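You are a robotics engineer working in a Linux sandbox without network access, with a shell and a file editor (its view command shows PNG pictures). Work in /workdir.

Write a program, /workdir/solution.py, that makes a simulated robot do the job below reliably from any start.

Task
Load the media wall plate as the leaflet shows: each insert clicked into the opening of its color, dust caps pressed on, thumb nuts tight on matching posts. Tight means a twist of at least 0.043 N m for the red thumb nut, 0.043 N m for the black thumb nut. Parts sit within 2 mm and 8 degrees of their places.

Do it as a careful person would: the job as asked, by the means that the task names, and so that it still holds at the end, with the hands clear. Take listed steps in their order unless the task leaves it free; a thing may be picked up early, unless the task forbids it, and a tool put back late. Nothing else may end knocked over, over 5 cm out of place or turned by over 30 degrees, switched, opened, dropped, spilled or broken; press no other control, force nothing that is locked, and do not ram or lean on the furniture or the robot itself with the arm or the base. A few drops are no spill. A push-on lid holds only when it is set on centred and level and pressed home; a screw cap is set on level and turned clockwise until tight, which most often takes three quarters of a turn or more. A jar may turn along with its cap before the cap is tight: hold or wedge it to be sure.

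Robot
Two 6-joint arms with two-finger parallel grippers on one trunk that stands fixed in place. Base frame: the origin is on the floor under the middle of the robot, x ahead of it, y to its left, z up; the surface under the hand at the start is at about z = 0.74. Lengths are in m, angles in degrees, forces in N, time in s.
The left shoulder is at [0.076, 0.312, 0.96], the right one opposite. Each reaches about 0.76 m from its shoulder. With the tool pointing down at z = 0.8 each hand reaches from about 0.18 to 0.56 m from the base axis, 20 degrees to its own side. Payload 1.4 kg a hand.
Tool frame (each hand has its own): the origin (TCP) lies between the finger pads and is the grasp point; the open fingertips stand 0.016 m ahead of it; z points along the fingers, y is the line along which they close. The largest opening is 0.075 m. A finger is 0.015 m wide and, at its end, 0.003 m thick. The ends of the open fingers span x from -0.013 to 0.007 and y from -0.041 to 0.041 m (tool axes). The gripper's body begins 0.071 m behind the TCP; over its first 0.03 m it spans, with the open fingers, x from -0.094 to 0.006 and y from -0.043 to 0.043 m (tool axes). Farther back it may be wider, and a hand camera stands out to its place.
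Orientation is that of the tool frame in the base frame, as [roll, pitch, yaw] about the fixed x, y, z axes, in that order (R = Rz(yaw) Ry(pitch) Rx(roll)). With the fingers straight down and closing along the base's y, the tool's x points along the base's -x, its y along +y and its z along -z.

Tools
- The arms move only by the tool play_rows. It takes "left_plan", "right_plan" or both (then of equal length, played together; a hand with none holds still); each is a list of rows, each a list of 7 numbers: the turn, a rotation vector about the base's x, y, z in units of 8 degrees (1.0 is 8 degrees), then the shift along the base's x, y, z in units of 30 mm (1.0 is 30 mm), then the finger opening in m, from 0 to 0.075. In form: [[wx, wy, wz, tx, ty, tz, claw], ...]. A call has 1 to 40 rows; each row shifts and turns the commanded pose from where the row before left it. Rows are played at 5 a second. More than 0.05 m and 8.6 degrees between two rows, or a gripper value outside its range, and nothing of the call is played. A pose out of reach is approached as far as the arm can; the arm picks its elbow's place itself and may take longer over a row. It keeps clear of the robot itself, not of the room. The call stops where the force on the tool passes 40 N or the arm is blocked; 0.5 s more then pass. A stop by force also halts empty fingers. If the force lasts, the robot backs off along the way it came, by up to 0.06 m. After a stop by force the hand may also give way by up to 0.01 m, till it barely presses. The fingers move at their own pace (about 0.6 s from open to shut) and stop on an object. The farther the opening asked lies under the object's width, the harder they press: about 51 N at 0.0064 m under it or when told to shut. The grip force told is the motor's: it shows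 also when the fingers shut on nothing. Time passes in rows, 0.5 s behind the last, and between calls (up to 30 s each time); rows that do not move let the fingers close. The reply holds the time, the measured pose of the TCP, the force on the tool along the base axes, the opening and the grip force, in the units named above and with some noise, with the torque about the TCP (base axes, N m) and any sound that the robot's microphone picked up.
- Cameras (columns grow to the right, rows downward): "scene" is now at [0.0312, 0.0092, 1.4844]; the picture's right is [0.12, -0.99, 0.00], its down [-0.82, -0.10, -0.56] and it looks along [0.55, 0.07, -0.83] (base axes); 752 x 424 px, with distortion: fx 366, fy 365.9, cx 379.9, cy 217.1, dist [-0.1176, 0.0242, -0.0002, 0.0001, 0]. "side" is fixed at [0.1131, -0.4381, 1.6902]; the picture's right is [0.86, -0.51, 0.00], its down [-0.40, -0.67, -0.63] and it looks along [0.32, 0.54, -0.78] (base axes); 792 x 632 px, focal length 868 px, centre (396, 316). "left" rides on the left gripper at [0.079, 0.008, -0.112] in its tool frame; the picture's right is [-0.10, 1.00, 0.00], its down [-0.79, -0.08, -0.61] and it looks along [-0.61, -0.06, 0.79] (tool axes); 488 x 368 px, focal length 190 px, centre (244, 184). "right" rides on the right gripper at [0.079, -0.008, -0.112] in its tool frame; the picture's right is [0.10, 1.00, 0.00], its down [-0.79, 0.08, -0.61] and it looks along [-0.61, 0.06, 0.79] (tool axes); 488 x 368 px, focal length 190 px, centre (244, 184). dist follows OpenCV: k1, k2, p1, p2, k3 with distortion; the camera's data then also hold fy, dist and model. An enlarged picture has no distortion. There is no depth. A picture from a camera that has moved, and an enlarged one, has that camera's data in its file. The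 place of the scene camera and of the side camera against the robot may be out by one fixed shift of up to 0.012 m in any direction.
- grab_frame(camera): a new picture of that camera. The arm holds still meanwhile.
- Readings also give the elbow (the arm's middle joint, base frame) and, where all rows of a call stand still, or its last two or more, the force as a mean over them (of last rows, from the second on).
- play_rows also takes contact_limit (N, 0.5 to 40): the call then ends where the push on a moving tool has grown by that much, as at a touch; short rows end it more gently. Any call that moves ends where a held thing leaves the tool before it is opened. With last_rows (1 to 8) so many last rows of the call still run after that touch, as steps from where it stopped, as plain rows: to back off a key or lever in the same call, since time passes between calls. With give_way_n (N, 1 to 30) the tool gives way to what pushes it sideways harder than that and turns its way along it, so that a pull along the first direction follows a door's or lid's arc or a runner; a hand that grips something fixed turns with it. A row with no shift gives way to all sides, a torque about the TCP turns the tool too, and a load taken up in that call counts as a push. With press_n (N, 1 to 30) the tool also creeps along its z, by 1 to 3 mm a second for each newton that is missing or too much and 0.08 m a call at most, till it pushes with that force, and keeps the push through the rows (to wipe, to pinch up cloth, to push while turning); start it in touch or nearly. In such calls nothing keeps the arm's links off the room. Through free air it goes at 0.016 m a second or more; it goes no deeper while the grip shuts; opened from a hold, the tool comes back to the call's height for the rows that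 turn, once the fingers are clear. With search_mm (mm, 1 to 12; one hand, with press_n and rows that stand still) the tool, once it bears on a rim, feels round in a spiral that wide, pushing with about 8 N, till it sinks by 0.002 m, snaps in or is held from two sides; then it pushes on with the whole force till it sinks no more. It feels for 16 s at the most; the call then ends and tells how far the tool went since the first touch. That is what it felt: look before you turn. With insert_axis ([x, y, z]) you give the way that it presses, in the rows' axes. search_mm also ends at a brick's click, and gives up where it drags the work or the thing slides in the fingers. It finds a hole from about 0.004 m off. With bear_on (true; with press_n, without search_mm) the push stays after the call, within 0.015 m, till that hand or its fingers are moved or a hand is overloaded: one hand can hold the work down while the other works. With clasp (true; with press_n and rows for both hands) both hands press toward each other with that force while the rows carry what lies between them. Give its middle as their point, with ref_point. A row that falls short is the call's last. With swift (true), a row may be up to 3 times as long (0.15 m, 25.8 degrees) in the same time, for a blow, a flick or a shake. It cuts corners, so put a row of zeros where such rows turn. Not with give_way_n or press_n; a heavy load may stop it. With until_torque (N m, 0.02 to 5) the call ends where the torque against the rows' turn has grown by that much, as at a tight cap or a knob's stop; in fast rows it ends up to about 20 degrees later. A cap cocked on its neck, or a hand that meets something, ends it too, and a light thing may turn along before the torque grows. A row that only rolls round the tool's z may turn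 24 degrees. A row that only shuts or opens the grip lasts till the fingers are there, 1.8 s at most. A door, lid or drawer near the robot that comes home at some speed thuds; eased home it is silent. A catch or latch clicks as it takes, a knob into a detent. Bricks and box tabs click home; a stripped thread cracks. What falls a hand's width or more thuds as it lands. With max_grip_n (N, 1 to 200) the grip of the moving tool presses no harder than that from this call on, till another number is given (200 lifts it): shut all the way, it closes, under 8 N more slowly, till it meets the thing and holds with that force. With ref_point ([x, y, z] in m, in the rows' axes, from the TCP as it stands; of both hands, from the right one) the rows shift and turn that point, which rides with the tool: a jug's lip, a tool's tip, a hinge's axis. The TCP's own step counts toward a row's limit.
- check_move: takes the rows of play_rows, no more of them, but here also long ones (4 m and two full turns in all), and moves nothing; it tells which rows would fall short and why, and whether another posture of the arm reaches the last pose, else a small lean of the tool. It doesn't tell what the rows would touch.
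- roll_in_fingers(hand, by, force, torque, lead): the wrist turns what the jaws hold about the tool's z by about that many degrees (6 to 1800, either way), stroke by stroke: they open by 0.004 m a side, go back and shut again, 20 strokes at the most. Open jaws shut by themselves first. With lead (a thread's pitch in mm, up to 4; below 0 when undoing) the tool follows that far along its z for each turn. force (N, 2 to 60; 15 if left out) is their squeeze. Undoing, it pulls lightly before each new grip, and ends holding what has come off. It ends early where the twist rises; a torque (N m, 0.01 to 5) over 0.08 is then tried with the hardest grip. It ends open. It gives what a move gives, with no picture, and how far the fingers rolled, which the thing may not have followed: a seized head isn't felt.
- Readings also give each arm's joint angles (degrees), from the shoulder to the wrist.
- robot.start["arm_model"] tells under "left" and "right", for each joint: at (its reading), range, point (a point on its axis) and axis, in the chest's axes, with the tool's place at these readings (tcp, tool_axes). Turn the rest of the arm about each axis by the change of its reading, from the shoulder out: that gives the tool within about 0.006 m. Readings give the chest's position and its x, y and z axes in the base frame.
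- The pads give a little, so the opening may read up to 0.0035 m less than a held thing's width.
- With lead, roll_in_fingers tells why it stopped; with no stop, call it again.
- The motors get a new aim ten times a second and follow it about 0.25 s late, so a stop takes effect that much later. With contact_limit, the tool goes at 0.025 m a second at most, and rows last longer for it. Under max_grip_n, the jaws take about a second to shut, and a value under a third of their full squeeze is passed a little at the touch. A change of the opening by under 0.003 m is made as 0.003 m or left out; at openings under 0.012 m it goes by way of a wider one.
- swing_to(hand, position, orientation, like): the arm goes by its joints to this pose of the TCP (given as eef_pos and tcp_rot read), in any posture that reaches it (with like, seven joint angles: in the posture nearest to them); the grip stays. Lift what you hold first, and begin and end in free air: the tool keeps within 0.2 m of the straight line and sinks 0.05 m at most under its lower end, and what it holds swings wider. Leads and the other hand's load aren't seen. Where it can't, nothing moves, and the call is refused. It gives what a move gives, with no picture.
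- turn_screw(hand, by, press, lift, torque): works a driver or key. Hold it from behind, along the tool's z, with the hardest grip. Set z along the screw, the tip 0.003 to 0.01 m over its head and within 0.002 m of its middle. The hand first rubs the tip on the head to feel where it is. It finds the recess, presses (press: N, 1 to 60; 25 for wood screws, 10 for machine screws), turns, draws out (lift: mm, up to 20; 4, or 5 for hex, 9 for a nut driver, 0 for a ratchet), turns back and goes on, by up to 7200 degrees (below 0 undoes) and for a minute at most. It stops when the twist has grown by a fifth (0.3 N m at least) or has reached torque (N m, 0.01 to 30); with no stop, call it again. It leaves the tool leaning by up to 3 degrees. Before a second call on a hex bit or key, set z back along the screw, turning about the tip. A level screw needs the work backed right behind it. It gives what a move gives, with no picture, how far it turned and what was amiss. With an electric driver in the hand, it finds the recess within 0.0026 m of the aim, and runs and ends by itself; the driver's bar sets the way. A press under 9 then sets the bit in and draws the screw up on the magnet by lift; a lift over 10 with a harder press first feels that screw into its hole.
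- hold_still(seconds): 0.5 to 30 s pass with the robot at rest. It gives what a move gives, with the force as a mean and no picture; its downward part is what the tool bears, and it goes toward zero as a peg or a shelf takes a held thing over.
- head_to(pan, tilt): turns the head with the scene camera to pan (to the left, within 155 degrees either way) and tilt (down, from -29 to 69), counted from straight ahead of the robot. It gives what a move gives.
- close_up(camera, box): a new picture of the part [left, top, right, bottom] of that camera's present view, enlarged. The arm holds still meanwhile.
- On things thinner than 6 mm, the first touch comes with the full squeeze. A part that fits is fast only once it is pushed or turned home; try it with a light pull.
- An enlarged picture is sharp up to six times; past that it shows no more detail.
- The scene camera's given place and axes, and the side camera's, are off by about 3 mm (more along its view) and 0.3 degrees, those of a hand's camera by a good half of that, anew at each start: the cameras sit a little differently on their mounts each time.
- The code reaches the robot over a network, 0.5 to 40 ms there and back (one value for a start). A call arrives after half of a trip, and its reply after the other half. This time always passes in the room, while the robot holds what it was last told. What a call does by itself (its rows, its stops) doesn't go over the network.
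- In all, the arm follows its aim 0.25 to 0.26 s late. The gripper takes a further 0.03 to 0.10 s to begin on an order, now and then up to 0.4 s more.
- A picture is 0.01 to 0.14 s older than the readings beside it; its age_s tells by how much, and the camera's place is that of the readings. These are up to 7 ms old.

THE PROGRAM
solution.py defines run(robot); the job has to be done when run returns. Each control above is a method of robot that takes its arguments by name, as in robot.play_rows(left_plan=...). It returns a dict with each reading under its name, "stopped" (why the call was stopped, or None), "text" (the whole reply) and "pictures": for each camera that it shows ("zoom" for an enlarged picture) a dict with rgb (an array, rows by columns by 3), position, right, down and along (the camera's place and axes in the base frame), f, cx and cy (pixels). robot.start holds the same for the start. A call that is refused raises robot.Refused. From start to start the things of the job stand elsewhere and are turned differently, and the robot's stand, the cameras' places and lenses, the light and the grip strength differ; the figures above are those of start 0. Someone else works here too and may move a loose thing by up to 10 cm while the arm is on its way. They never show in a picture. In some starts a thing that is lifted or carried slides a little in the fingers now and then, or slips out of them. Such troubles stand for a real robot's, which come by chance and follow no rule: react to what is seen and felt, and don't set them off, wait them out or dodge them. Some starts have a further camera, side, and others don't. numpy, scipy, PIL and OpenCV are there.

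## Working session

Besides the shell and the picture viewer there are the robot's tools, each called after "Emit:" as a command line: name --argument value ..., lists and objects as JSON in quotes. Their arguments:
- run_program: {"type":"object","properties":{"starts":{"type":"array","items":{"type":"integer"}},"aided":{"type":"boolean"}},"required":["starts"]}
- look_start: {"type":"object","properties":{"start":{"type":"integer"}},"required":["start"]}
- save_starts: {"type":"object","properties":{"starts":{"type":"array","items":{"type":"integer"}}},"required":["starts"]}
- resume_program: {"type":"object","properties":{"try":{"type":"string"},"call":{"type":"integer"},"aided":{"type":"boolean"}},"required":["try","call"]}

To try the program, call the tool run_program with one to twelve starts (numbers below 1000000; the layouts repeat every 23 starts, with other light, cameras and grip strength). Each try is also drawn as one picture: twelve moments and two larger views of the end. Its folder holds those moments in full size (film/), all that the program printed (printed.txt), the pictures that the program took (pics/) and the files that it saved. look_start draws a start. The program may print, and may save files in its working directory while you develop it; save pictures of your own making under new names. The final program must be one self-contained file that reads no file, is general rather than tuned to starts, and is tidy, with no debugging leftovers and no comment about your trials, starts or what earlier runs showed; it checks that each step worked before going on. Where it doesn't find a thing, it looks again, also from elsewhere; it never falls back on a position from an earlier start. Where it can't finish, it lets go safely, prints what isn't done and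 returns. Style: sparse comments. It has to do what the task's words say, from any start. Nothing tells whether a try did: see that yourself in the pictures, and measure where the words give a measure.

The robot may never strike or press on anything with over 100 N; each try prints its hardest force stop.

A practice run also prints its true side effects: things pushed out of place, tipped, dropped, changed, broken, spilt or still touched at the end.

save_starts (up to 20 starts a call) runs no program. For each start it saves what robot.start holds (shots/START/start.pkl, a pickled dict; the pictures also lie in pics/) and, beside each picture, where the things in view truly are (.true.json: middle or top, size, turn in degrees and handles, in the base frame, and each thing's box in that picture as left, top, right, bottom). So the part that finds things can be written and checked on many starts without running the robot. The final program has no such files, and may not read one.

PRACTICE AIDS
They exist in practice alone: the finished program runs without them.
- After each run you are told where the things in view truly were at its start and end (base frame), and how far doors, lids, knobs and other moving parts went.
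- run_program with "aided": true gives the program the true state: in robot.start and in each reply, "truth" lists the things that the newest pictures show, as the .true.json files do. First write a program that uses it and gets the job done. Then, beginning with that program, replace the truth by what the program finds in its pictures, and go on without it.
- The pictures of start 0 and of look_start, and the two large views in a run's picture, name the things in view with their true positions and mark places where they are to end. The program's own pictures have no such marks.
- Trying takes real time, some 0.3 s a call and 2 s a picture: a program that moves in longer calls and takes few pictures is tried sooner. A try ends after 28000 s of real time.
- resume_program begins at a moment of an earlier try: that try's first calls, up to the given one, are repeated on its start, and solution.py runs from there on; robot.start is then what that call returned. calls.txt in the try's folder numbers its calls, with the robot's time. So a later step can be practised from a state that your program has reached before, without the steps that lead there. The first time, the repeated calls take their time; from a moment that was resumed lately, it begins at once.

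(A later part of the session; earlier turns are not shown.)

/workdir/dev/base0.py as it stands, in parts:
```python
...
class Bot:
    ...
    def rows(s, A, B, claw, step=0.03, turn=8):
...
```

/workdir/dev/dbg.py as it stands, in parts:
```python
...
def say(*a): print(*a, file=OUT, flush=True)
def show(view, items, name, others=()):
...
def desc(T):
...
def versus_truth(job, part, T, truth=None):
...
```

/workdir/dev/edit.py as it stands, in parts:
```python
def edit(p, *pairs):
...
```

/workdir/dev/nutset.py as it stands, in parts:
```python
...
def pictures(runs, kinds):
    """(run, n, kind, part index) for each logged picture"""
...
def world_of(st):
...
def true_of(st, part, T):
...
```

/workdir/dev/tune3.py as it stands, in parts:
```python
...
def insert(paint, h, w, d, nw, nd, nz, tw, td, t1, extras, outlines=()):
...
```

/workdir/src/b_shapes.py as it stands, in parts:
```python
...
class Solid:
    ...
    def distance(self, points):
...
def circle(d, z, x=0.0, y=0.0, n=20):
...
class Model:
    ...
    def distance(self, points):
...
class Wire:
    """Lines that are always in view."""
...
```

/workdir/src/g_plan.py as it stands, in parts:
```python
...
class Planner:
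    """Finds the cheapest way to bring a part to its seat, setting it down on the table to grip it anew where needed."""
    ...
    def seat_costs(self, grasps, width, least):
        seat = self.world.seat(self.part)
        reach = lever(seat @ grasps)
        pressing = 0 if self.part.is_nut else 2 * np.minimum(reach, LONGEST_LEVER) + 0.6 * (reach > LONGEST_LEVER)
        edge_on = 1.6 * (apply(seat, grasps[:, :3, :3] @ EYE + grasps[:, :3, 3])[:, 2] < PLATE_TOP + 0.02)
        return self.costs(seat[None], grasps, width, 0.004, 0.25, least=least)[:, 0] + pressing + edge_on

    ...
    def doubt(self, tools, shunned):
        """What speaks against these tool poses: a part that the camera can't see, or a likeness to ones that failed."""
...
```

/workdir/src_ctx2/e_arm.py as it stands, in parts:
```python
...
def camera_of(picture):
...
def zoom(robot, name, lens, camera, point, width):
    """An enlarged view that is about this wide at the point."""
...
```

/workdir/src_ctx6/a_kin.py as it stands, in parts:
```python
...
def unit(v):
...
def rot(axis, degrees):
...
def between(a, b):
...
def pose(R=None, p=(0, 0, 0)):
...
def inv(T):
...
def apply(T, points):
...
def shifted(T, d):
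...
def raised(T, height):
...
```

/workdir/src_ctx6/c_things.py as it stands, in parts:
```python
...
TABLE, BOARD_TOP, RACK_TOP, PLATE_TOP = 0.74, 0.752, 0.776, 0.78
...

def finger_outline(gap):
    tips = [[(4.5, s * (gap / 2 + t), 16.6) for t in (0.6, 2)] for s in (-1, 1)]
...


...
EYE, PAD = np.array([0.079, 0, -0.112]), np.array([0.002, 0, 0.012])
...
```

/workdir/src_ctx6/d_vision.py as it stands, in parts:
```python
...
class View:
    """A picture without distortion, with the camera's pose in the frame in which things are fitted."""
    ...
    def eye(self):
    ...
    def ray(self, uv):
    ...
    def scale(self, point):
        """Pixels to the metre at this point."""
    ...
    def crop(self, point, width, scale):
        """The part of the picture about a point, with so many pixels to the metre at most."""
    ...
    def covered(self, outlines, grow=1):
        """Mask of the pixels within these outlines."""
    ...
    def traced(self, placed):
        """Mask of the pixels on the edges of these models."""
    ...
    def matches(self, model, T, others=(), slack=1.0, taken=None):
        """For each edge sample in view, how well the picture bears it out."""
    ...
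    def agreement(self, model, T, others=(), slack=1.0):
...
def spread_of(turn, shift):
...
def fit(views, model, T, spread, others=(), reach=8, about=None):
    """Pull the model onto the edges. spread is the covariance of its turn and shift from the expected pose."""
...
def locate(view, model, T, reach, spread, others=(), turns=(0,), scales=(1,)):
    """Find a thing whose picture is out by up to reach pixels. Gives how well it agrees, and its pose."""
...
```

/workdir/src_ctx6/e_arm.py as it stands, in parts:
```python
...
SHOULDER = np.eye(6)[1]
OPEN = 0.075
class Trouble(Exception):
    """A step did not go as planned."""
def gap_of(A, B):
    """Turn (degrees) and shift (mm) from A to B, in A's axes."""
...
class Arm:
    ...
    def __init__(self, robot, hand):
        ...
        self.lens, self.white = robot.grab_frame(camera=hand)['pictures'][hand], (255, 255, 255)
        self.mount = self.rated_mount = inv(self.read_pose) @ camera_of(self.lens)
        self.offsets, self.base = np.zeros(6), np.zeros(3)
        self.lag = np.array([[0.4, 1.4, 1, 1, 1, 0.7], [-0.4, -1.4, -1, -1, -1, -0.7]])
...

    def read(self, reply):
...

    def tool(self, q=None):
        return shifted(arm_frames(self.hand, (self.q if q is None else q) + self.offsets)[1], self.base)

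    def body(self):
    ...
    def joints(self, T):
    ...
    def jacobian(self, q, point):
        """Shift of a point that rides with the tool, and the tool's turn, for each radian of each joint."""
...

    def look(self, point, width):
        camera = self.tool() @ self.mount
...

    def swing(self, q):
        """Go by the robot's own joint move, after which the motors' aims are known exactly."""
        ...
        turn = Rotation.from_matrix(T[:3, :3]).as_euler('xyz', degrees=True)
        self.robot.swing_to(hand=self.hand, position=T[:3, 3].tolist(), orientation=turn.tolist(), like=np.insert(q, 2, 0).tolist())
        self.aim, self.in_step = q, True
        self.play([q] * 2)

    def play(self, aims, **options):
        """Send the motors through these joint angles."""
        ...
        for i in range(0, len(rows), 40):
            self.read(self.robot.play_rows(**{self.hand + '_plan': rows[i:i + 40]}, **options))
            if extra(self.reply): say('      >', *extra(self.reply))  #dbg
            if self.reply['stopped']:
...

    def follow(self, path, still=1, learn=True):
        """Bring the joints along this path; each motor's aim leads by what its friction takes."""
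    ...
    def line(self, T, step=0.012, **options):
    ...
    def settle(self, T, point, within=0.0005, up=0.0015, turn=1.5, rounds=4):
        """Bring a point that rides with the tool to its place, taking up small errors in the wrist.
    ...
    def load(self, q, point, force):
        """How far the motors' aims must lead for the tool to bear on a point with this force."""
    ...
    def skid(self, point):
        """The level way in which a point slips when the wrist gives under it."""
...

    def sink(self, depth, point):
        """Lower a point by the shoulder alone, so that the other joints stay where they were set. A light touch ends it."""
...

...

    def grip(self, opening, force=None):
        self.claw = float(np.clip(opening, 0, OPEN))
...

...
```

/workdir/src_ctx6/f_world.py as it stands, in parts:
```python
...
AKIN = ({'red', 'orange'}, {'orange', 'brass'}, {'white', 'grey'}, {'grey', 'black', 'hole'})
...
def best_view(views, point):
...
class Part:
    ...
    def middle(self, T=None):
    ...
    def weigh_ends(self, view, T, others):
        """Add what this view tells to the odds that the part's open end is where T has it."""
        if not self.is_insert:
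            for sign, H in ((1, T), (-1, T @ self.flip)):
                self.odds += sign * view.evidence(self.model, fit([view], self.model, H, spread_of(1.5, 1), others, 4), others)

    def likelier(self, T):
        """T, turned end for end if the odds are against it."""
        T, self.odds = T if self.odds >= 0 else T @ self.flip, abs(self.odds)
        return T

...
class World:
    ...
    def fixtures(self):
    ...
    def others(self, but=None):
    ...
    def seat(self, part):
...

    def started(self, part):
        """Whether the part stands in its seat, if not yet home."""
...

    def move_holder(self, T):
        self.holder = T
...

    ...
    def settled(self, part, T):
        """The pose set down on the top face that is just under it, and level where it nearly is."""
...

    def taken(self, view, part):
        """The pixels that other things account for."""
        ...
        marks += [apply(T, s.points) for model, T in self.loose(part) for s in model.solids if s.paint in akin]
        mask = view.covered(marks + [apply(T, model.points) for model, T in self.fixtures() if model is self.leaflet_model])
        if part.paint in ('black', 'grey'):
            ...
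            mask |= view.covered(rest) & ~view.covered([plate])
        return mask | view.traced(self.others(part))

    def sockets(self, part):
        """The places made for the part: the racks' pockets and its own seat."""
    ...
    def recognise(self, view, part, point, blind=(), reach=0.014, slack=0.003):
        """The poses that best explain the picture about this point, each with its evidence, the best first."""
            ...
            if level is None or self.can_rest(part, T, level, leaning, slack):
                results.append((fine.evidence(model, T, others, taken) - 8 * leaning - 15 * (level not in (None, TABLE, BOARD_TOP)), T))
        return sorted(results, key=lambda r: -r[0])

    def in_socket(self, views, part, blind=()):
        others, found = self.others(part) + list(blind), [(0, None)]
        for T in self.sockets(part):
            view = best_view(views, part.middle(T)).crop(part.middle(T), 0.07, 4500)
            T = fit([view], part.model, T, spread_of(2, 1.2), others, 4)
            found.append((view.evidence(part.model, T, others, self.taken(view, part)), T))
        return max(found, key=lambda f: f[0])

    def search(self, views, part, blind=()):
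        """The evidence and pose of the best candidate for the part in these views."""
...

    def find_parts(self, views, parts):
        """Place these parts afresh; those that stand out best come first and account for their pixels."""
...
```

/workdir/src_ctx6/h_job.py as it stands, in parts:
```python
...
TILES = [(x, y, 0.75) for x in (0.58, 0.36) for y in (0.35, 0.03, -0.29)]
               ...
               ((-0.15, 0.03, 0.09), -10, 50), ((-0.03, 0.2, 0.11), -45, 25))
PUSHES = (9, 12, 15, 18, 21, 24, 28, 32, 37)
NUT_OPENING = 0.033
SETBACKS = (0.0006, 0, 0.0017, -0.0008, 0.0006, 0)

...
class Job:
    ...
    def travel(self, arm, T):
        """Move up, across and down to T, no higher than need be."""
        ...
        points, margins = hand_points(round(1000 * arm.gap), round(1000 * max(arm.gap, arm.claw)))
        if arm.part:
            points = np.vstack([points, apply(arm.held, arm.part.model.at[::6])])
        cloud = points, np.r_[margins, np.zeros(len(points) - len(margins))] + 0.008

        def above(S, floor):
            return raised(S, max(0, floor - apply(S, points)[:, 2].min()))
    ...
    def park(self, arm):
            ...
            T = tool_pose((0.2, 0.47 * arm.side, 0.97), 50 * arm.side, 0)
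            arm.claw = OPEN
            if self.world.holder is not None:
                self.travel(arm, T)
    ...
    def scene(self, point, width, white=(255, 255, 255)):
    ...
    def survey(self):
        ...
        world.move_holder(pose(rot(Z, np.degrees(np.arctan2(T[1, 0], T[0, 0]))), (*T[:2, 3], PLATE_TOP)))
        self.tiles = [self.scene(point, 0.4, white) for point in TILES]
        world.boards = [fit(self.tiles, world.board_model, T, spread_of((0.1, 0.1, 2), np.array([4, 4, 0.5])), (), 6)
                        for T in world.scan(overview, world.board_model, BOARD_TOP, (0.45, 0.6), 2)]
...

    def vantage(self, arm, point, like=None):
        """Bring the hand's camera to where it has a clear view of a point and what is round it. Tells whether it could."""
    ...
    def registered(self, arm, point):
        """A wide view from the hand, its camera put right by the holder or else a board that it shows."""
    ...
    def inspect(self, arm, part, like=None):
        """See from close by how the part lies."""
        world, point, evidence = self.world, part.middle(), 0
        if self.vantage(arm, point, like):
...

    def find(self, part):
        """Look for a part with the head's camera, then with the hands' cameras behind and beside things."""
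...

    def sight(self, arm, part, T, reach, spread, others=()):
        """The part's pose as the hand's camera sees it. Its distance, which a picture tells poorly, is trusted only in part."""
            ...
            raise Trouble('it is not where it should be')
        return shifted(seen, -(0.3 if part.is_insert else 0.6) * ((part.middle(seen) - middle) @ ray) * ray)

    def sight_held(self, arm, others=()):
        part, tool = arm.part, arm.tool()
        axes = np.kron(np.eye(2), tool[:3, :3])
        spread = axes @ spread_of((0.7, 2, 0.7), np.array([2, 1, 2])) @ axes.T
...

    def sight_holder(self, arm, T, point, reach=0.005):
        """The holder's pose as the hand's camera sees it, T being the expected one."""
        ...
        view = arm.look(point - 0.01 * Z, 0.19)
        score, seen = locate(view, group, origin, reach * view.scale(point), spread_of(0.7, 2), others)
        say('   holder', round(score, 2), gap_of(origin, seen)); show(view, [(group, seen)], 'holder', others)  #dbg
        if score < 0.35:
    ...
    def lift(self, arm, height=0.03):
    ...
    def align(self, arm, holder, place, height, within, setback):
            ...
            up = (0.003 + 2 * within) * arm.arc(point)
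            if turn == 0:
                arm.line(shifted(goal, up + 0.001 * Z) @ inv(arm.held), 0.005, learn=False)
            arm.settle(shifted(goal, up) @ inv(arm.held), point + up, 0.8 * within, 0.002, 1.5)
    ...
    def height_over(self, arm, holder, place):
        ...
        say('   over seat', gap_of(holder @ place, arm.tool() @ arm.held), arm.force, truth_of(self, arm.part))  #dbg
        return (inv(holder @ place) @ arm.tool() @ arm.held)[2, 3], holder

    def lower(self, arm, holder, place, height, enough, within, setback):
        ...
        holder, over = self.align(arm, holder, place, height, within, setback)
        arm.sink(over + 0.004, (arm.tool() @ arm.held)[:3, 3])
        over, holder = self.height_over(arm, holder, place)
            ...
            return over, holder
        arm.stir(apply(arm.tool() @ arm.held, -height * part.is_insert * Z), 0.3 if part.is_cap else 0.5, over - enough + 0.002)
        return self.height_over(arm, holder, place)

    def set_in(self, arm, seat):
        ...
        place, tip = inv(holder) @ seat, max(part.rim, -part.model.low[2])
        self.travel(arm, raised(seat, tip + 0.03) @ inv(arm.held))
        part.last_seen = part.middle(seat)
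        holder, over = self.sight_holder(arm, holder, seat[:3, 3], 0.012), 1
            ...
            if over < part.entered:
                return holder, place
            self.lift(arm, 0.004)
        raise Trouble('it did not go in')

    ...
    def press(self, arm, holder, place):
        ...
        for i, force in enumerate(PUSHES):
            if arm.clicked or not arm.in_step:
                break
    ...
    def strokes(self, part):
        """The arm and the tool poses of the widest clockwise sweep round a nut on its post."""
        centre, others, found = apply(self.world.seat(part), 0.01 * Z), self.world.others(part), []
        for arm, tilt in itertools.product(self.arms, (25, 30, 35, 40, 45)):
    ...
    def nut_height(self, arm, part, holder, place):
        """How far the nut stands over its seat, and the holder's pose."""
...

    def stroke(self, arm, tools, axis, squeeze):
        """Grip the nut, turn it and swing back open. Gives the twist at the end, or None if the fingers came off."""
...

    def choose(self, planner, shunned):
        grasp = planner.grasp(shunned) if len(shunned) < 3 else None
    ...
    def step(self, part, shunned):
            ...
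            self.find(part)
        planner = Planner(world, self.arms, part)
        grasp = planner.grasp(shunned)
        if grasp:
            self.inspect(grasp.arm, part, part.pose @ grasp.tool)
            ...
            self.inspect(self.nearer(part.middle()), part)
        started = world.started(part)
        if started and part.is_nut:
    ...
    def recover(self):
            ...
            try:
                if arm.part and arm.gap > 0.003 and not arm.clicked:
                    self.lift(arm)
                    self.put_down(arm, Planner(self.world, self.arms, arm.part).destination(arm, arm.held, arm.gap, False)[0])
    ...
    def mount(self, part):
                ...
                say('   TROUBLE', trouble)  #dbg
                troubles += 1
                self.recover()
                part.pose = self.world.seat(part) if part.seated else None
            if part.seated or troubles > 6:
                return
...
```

```bash
cd /workdir && export OMP_NUM_THREADS=1 && python3 - <<'E'
import sys; sys.path.insert(0,'dev')
from edit import edit
edit('src/g_plan.py', ("edge_on = 1.6 * (", "edge_on = 0.5 * ("))
edit('src/c_things.py', ("def finger_outline(gap):", "NUT_MOUTH = Wire([circle(6.7, 0)[np.arange(-1, 20)]], 2)\n\n\ndef finger_outline(gap):"))
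edit('src/e_arm.py',
("""        self.mount = self.rated_mount = inv(self.read_pose) @ camera_of(self.lens)
""", """        self.mount = self.rated_mount = self.read_mount = inv(self.read_pose) @ camera_of(self.lens)
"""),
(("    def look(self, point, width):", "    def swing(self, q):"), '''    def rest(self):
        """Wait till the arm has stopped creeping."""
        for _ in range(5):
            before = self.read_pose[:3, 3]
            self.read(self.robot.hold_still(seconds=0.5))
            if np.linalg.norm(self.read_pose[:3, 3] - before) < 0.0003:
                return

    def look(self, point, width):
        for _ in range(3):
            camera = self.tool() @ self.mount
            picture = zoom(self.robot, self.hand, self.lens, camera, point, width)
            if np.linalg.norm((self.read_pose @ self.read_mount)[:3, 3] - picture['position']) < 0.0006:
                break
            say('     crept %.1f' % (1000 * np.linalg.norm((self.read_pose @ self.read_mount)[:3, 3] - picture['position'])))  #dbg
            self.rest()
        return View(picture, camera, self.white, shaded=True)

'''),
(("    def sink(self, depth, point):", "    def grip(self"), '''    def rock(self, rise, point):
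        """Raise or lower a point by the shoulder alone, so that the other joints stay where they were set. A light touch ends it."""
        goal = self.q[1] + np.degrees(rise / self.jacobian(self.q, point)[2, 1])
        way, lag, most = (1, self.lag[0, 1], 0.8) if rise < 0 else (-1, self.lag[1, 1], 2)
        aim = self.aim + SHOULDER * way * max(way * (self.q[1] + lag - self.aim[1]) - 0.5, 0)
        while way * (goal - self.q[1]) > 0.08 and way * (aim[1] - self.q[1] - lag) < most:
            last, aim = aim, aim + SHOULDER * way * np.clip(0.8 * way * (goal - self.q[1]), 0.15, 0.6)
            self.play([(last + aim) / 2, aim])

    def stir(self, point, growth, drop, push):
        """Bear lightly on a point and push it round in a widening spiral, till it drops by so much or strays; then push it down."""
        q, local = self.q, apply(inv(self.tool()), point)
        rest = q + np.where(SHOULDER, self.lag[0], self.lag.mean(0))
        for first in range(0, int(13 / growth), 7):
            forces = [(1 + growth * i / 6) * rot(Z, 60 * i) @ X - 2.5 * Z for i in range(first, first + 7)]
            self.play([rest + self.load(q, point, force) for force in forces])
            moved = apply(self.tool(), local) - point
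            say('     stir %.1f' % np.linalg.norm(forces[-1][:2]), np.round(1000 * np.r_[moved @ self.skid(point), moved @ np.cross(Z, self.skid(point)), moved[2]], 1))  #dbg
            if moved[2] < -drop or np.linalg.norm(moved[:2]) > 0.005:
                break
        self.play([rest + self.load(q, point, -force * Z) for force in (3, push, push, 3)])
        self.play([self.q + self.lag.mean(0)])

'''),
("""        self.robot.swing_to(hand=self.hand, position=T[:3, 3].tolist(), orientation=turn.tolist(), like=np.insert(q, 2, 0).tolist())
""", """        self.order('swing_to', hand=self.hand, position=T[:3, 3].tolist(), orientation=turn.tolist(), like=np.insert(q, 2, 0).tolist())
"""),
("""            self.read(self.robot.play_rows(**{self.hand + '_plan': rows[i:i + 40]}, **options))
""", """            self.order('play_rows', **{self.hand + '_plan': rows[i:i + 40]}, **options)
"""),
("    def tool(self, q=None):", """    def order(self, name, **arguments):
        try:
            self.read(getattr(self.robot, name)(**arguments))
        except self.robot.Refused as refusal:
            self.aim, self.in_step = self.q, False
            raise Trouble(f'a move was refused: {refusal}')

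    def tool(self, q=None):"""),
("self.read(self.robot.hold_still(seconds=0.5))\n            if np", "self.order('hold_still', seconds=0.5)\n            if np"),
)
edit('src/f_world.py',
(("        if not self.is_insert:\n            for sign", "    def likelier"), '''        for sign, H in ((1, T), (-1, T @ self.flip)):
            if self.is_cap:
                self.odds += sign * view.evidence(self.model, fit([view], self.model, H, spread_of(1.5, 1), others, 4), others)
            elif self.is_nut and H[:3, 2] @ unit(self.middle(H) - view.eye) > 0.3:
                self.odds += 2 * sign * (view.matches(NUT_MOUTH, fit([view], NUT_MOUTH, H, spread_of(0.5, 0.7), others, 6), others) - 0.4).sum()

'''),
(("    def started(self, part):", "    def move_holder"), '''    def started(self, part, T):
        """Whether the part in this pose stands in its seat, if not yet home."""
        off = inv(self.seat(part)) @ T
        return bool(np.linalg.norm(off[:2, 3]) < 0.0035 and abs(off[2, 3]) < part.entered + 0.0005 and between(off[:3, 2], Z) < 10)

'''),
(("    def taken(self, view, part):", "        mask = view.covered(marks"), '''    def taken(self, view, part, T=None):
        """The pixels that other things account for. A part that stands at T on its base hides that."""
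        own = set(part.model.spot_paint)
        akin = own.union(*(paints for paints in AKIN if paints & own))
        base = part.home[0] if T is not None and np.linalg.norm(part.middle(T) - part.middle(self.seat(part))) < 0.012 else None
        marks = [apply(S, o) for model, S in self.fixtures() for o in model.outlines if not base]
        marks += [apply(p.pose, s.points) for p in self.parts if p not in (part, base) and p.pose is not None for s in p.model.solids if s.paint in akin]
'''),
("""[apply(T, model.points) for model, T in self.fixtures() if model is self.leaflet_model])""", """[apply(S, model.points) for model, S in self.fixtures() if model is self.leaflet_model])"""),
("""        return mask | view.traced(self.others(part))
""", """        return mask | view.traced([o for o in self.others(part) if not (base and o[0] is base.model)])
"""),
("""results.append((fine.evidence(model, T, others, taken) - 8""", """mask = taken if level else self.taken(fine, part, T)
                results.append((fine.evidence(model, T, others, mask) - 8"""),
(("        for T in self.sockets(part):\n            view", "        return max(found, key=lambda f: f[0])\n\n    def search"), '''        for T in self.sockets(part):
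            if all(np.linalg.norm(part.middle(T) - point) > 0.012 for point in part.not_at):
                view = best_view(views, part.middle(T)).crop(part.middle(T), 0.07, 4500)
                T = fit([view], part.model, T, spread_of(2, 1.2), others, 4)
                found.append((view.evidence(part.model, T, others, self.taken(view, part, T)), T))
'''),
("    def find_parts(self", '''    def credible(self, view, part, evidence, T, blind):
        """Whether a close view shows the part beyond doubt."""
        return evidence > 25 and view.crop(part.middle(T), 0.11, 4500).agreement(part.model, T, self.others(part) + blind, 1.3) > 0.38

    def find_parts(self'''),
)
edit('src/h_job.py',
("PUSHES = (9, 12, 15, 18, 21, 24, 28, 32, 37)", "PUSHES = (10, 14, 17, 20, 23, 26, 29, 32, 36, 42)"),
("SETBACKS = (0.0006, 0, 0.0017, -0.0008, 0.0006, 0)", "SETBACKS = (0.0008, 0.0026, -0.0008, 0.0016, 0, 0.0038)"),
("""        self.tiles = [self.scene(point, 0.4, white) for point in TILES]
""", """        near = [p.last_seen - 0.07 * X for p in world.parts if not p.seated and p.last_seen is not None and p.last_seen[0] < 0.42]
        self.tiles = [self.scene(point, 0.4, white) for point in TILES + near]
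"""),
("def vantage(self, arm, point, like=None):", "def vantage(self, arm, point, like=None, axis=None):"),
("""        arm.claw = OPEN
        self.travel(arm, T[cost.argmin()])""", """        if axis is not None:
            cost += 4 * np.maximum(0.55 - np.abs(sight @ axis) / distance, 0)
        arm.claw = OPEN
        self.travel(arm, T[cost.argmin()])"""),
(("        world, point, evidence = self.world, part.middle(), 0", "    def find(self, part):"), '''        world, point, sure = self.world, part.middle(), False
        if self.vantage(arm, point, like, None if part.is_insert else part.pose[:3, 2]):
            wide = self.registered(arm, point)
            correction = wide.camera @ inv(arm.tool() @ arm.mount)
            view = arm.look(point, 0.1)
            view.camera = correction @ view.camera
            found = world.recognise(view, part, point, arm.body(), slack=0.004)
            show(view, [(part.model, T) for _, T in found[:1]], 'inspect', world.others(part) + arm.body())  #dbg
            evidence, T = found[0] if found else (0, None)
            sure = world.credible(view, part, evidence, T, arm.body())
            if not sure:
                view, (evidence, T) = wide, world.search([wide], part, arm.body())
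                sure = world.credible(view, part, evidence, T, arm.body())
            say('   inspect', [round(e) for e, _ in found[:5]], round(evidence), sure, T is not None and gap_of(part.pose, T), T is not None and versus_truth(self, part, T))  #dbg
        if not sure:
            part.not_at.append(point)
            raise Trouble('it is not where it was seen')
        part.odds = np.clip(part.odds, -40, 40) * round(T[:3, 2] @ part.pose[:3, 2])
        part.odds += 100 * part.is_nut * (world.started(part, T) - world.started(part, T @ part.flip))
        part.weigh_ends(view, T, world.others(part) + arm.body())
        if not part.is_insert: say('   odds %.0f' % part.odds)  #dbg
        part.pose = world.settled(part, part.likelier(T))
        part.last_seen = part.middle()

'''),
("def sight(self, arm, part, T, reach, spread, others=()):", "def sight(self, arm, part, T, reach, spread, others=(), trust=1.0):"),
("""        return shifted(seen, -(0.3 if part.is_insert else 0.6) * (""", """        return shifted(seen, (trust * (0.7 if part.is_insert else 0.4) - 1) * ("""),
(("        part, tool = arm.part, arm.tool()\n", "    def sight_holder"), '''        part, T = arm.part, arm.tool() @ arm.held
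        axes = np.kron(np.eye(2), arm.tool()[:3, :3])
        spread = axes @ spread_of((0.7, 2, 0.7), np.array([2, 1, 2])) @ axes.T
        sunk = part.has_rods and others and apply(T, part.model.points)[:, 2].min() < others[0][1][2, 3] + 0.001
        seen = self.sight(arm, part, T, 0.006, spread, others, 0 if sunk else 1)
        arm.held = inv(arm.tool()) @ seen

'''),
("""        score, seen = locate(view, group, origin, reach * view.scale(point), spread_of(0.7, 2), others)
""", """        ray, spread = unit(point - view.eye), spread_of(0.7, 2)
        if ray[2] > -0.22:  # Seen edge-on, the plate does not show its distance.
            spread[3:, 3:] -= 0.999 * spread[3, 3] * np.outer(ray, ray)
        score, seen = locate(view, group, origin, reach * view.scale(point), spread, others)
"""),
("""            if turn == 0:
                arm.line(""", """            short = (point + up - apply(arm.tool() @ arm.held, tip))[2]
            if short > 0.002:
                arm.rock(short, point)
            elif turn == 0:
                arm.line("""),
("""        return (inv(holder @ place) @ arm.tool() @ arm.held)[2, 3], holder
""", """        off = (inv(holder @ place) @ arm.tool() @ arm.held)[:3, 3]
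        return off[2] if np.linalg.norm(off[:2]) < 0.005 else max(off[2], arm.part.rim), holder
"""),
("arm.sink(over + 0.004, ", "arm.rock(-over - 0.004, "),
("""        arm.stir(apply(arm.tool() @ arm.held, -height * part.is_insert * Z), 0.3 if part.is_cap else 0.5, over - enough + 0.002)
""", """        point = apply(arm.tool() @ arm.held, -height * part.is_insert * Z)
        arm.stir(point, 0.3 if part.is_cap else 0.5, over - enough + 0.002, 10 if part.is_insert and over < part.rim - 0.0005 else 6)
"""),
("""        self.travel(arm, raised(seat, tip + 0.03) @ inv(arm.held))
""", """        T = seat @ inv(arm.held)
        self.travel(arm, raised(T, max(tip + 0.03, PLATE_TOP + 0.055 - apply(T, EYE)[2])))
"""),
("""                return holder, place
            self.lift(arm, 0.004)
""", """                return holder, place
"""),
("if arm.clicked or not arm.in_step:", "if arm.clicked or arm.gap < 0.005:"),
("centre, others, found = apply(self.world.seat(part), 0.01 * Z)", "centre, others, found = apply(self.world.seat(part), 0.0095 * Z)"),
(("    def stroke(self, arm, tools, axis, squeeze):", "    def choose("), '''    def stroke(self, arm, tools, axis, squeeze, limit):
        """Grip the nut, turn it till the twist passes the limit, and swing back open. Gives the twists read on the way."""
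        path, pad, twists, reached = arm.joints(tools), apply(tools[0], PAD), [], 0
        log = [1000 * (apply(arm.tool(), PAD) - pad)]  #dbg
        arm.settle(tools[0], pad, 0.001, 0.0012, 3)
        log.append(1000 * (apply(arm.tool(), PAD) - pad))  #dbg
        with contextlib.suppress(Trouble):
            if np.linalg.norm(apply(arm.tool(), PAD) - pad) < 0.0035:
                arm.grip(0, squeeze)
            log.append(1000 * (apply(arm.tool(), PAD) - pad))  #dbg
            for leg in np.array_split(np.arange(1, len(path)), 3):
                if 0.012 < arm.gap < 0.0165 and max(twists, default=0) < limit:
                    arm.follow([q + arm.load(q, axis, -Z) for q in path[leg]], learn=False)
                    reached = leg[-1]
                    twists += [arm.torque[2]] * (0.012 < arm.gap < 0.0165)
                    log.append(1000 * (apply(arm.tool(), PAD) - apply(tools[reached], PAD)))  #dbg
        say('   stroke', squeeze, np.round(100 * np.array(twists)), 'gap %.1f' % (1000 * arm.gap), *log, round(arm.reply['t']))  #dbg
        arm.claw = NUT_OPENING
        arm.play([arm.aim, arm.q])
        if arm.in_step:
            arm.follow(path[reached::-1], still=0, learn=False)
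        else:
            self.lift(arm)
            self.travel(arm, tools[0])
        arm.rest()
        return twists

    def screw(self, part):
        """Turn a nut that sits on its post, stroke by stroke, till it is down and bears the twist at which the fingers slip."""
        world = self.world
        arm, tools = self.strokes(part)
        place, holder = inv(world.holder) @ world.seat(part), world.holder
        say('   strokes', arm.hand, desc(tools[0]), desc(tools[-1]), arm.lag)  #dbg
        tools, heights, twists, squeeze, free, tight = inv(holder) @ tools, [], [], 18, 0.05, False
        arm.claw = NUT_OPENING
        self.travel(arm, raised(holder @ tools[0], 0.03))
        holder = self.sight_holder(arm, holder, (holder @ place)[:3, 3], 0.012)
        arm.line(raised(holder @ tools[0], 0.004), 0.008)
        for stroke in range(1500 // len(tools)):
            if stroke % 4 == 0 or tight:
                over, holder = self.nut_height(arm, part, holder, place)
                heights.append(over)
                if tight and over < 0.0015:
                    part.seated, part.pose = True, world.seat(part)
                    break
                if len(heights) > 4 and over > max(heights[-5] - 0.001, 0.002):
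                    raise Trouble('it does not run on its thread')
                squeeze = 18 if over > 0.002 else min(max(30, squeeze + 8 * (over < 0.001)), 60)
            twists += self.stroke(arm, raised(holder @ tools, 0.7 * max(over, 0)), (holder @ place)[:3, 3], squeeze, free + 0.13)
            free = min(np.median(twists[:24]), 0.06) if len(twists) > 8 else free
            tight = len(twists) > 4 and np.median(twists[-5:]) > free + TIGHT
        self.lift(arm, 0.04)

'''),
("NUT_OPENING = 0.033", "NUT_OPENING, TIGHT = 0.033, 0.075"),
("""        planner = Planner(world, self.arms, part)
        grasp = planner.grasp(shunned)
""", """        elif part.is_nut and world.started(part, part.pose):
            return self.screw(part)
        planner = Planner(world, self.arms, part)
        grasp = planner.grasp(shunned)
"""),
("started = world.started(part)", "started = world.started(part, part.pose)"),
("""            try:
                if arm.part and arm.gap""", """            try:
                if arm.part:
                    arm.rest()
                    arm.part.last_seen = np.r_[apply(arm.tool(), PAD)[:2], TABLE + 0.01]
                if arm.part and arm.gap"""),
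("""                troubles += 1
""", """                troubles += 1
                if troubles % 3 == 0 and part.pose is not None:
                    part.not_at.append(part.middle())
"""),
)
E
cat > dev/nutlog.py <<'E'
import sys,glob,re
for d in sorted(glob.glob(f'runs/{sys.argv[1]}_start*'),key=lambda s:int(s.split('start')[1])):
    o=[]
    for l in open(d+'/out.txt'):
        s=re.sub(r'^(#\d+)+','',l); l=s.split(); m=re.findall(r'\[([^\]]*)\]',s)
        if not l: continue
        if l[0]=='stroke' and (len(sys.argv)>2 or float(l[1])>20 or len(m[0].split())<3): o.append(l[1]+':'+','.join(x.rstrip('.') for x in m[0].split()))
        elif l[0]=='nut': o.append('[%s %s/%s]'%(l[1],m[0].split()[-1],m[1].split()[-1] if len(m)>1 else '?'))
        elif l[0]=='strokes': o.append('|')
    print(d.split('_')[-1],' '.join(o)[-700:])
E
./mk.sh 'CAP=1200; ONLY=[2,4,8]' && python3 dev/t_survey.py '017_start1[4-5]' /tmp/a.png | tail -8
```

```text
built
14 10s 66 61 92 52 62 120 145 121 101 104
15 7s 62 61 130 74 47 120 84 120 41 90
```

```bash
cd /workdir && export OMP_NUM_THREADS=1 && cat > /tmp/t1.py <<'E'
exec(open('/workdir/dev/nutset.py').read())
rows=[]
for run,n,kind,i in pictures('022',('inspect',)):
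    if i<8: continue
    v,Ts,st=load(run,n); w=world_of(st); part=w.parts[i]
    if not Ts: continue
    T=Ts[0]; t=true_of(st,part,T)
    if t is None or np.linalg.norm(part.middle(T)-st['shift']-t['centre'])>.005: continue
    part.odds=0; part.weigh_ends(v,T,w.others(part))
    ev=v.crop(part.middle(T),.11,4500); 
    e=ev.evidence(part.model,T,w.others(part),w.taken(ev,part,T))
    rows.append('%d/%d:%+.0f e%.0f%s'%(between(T[:3,2],Z),t['tilt'],part.odds,e,'' if w.credible(v,part,e,T,[]) else '!!'))
print('  '.join(rows))
E
python3 /tmp/t1.py
```

```text
0/0:+27 e83  0/0:+26 e99  0/0:+24 e92  0/0:+24 e69  0/0:+18 e54  0/0:+27 e71  0/0:+28 e89  89/90:+13 e70  90/90:+43 e63  88/90:+21 e105  0/0:+27 e89  179/0:-28 e101  89/90:+44 e118  0/0:+27 e77  0/0:+26 e71  0/0:+22 e62  0/0:+18 e61  1/0:+30 e66  0/0:+29 e84  178/180:+42 e117  0/0:+26 e78  1/0:+28 e78  0/0:+30 e62  0/0:+27 e76  1/0:+26 e76  178/0:-29 e87  89/90:+28 e98  0/0:+28 e71  0/0:+29 e97  0/0:+26 e85  1/0:+28 e69  178/0:-26 e66  89/90:+23 e79  179/180:+43 e98  89/90:+41 e93  1/0:+26 e74  0/0:+27 e72  0/0:+25 e45  0/0:+20 e83  179/0:-26 e94  0/0:+26 e88  0/0:+26 e82  0/0:+26 e90  0/0:+26 e93  1/0:+25 e73  1/0:+27 e62  0/0:+26 e74  1/0:+25 e92  89/90:+26 e101  0/0:+19 e77  0/0:+26 e69  0/0:+25 e79  0/0:+29 e98  89/90:+20 e66  179/180:+39 e87  179/180:+46 e99  89/90:+43 e112  0/0:+26 e83  1/0:+27 e73  0/0:+27 e72  88/90:+28 e87  89/90:+41 e77  0/0:+25 e53  0/0:+28 e77
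```

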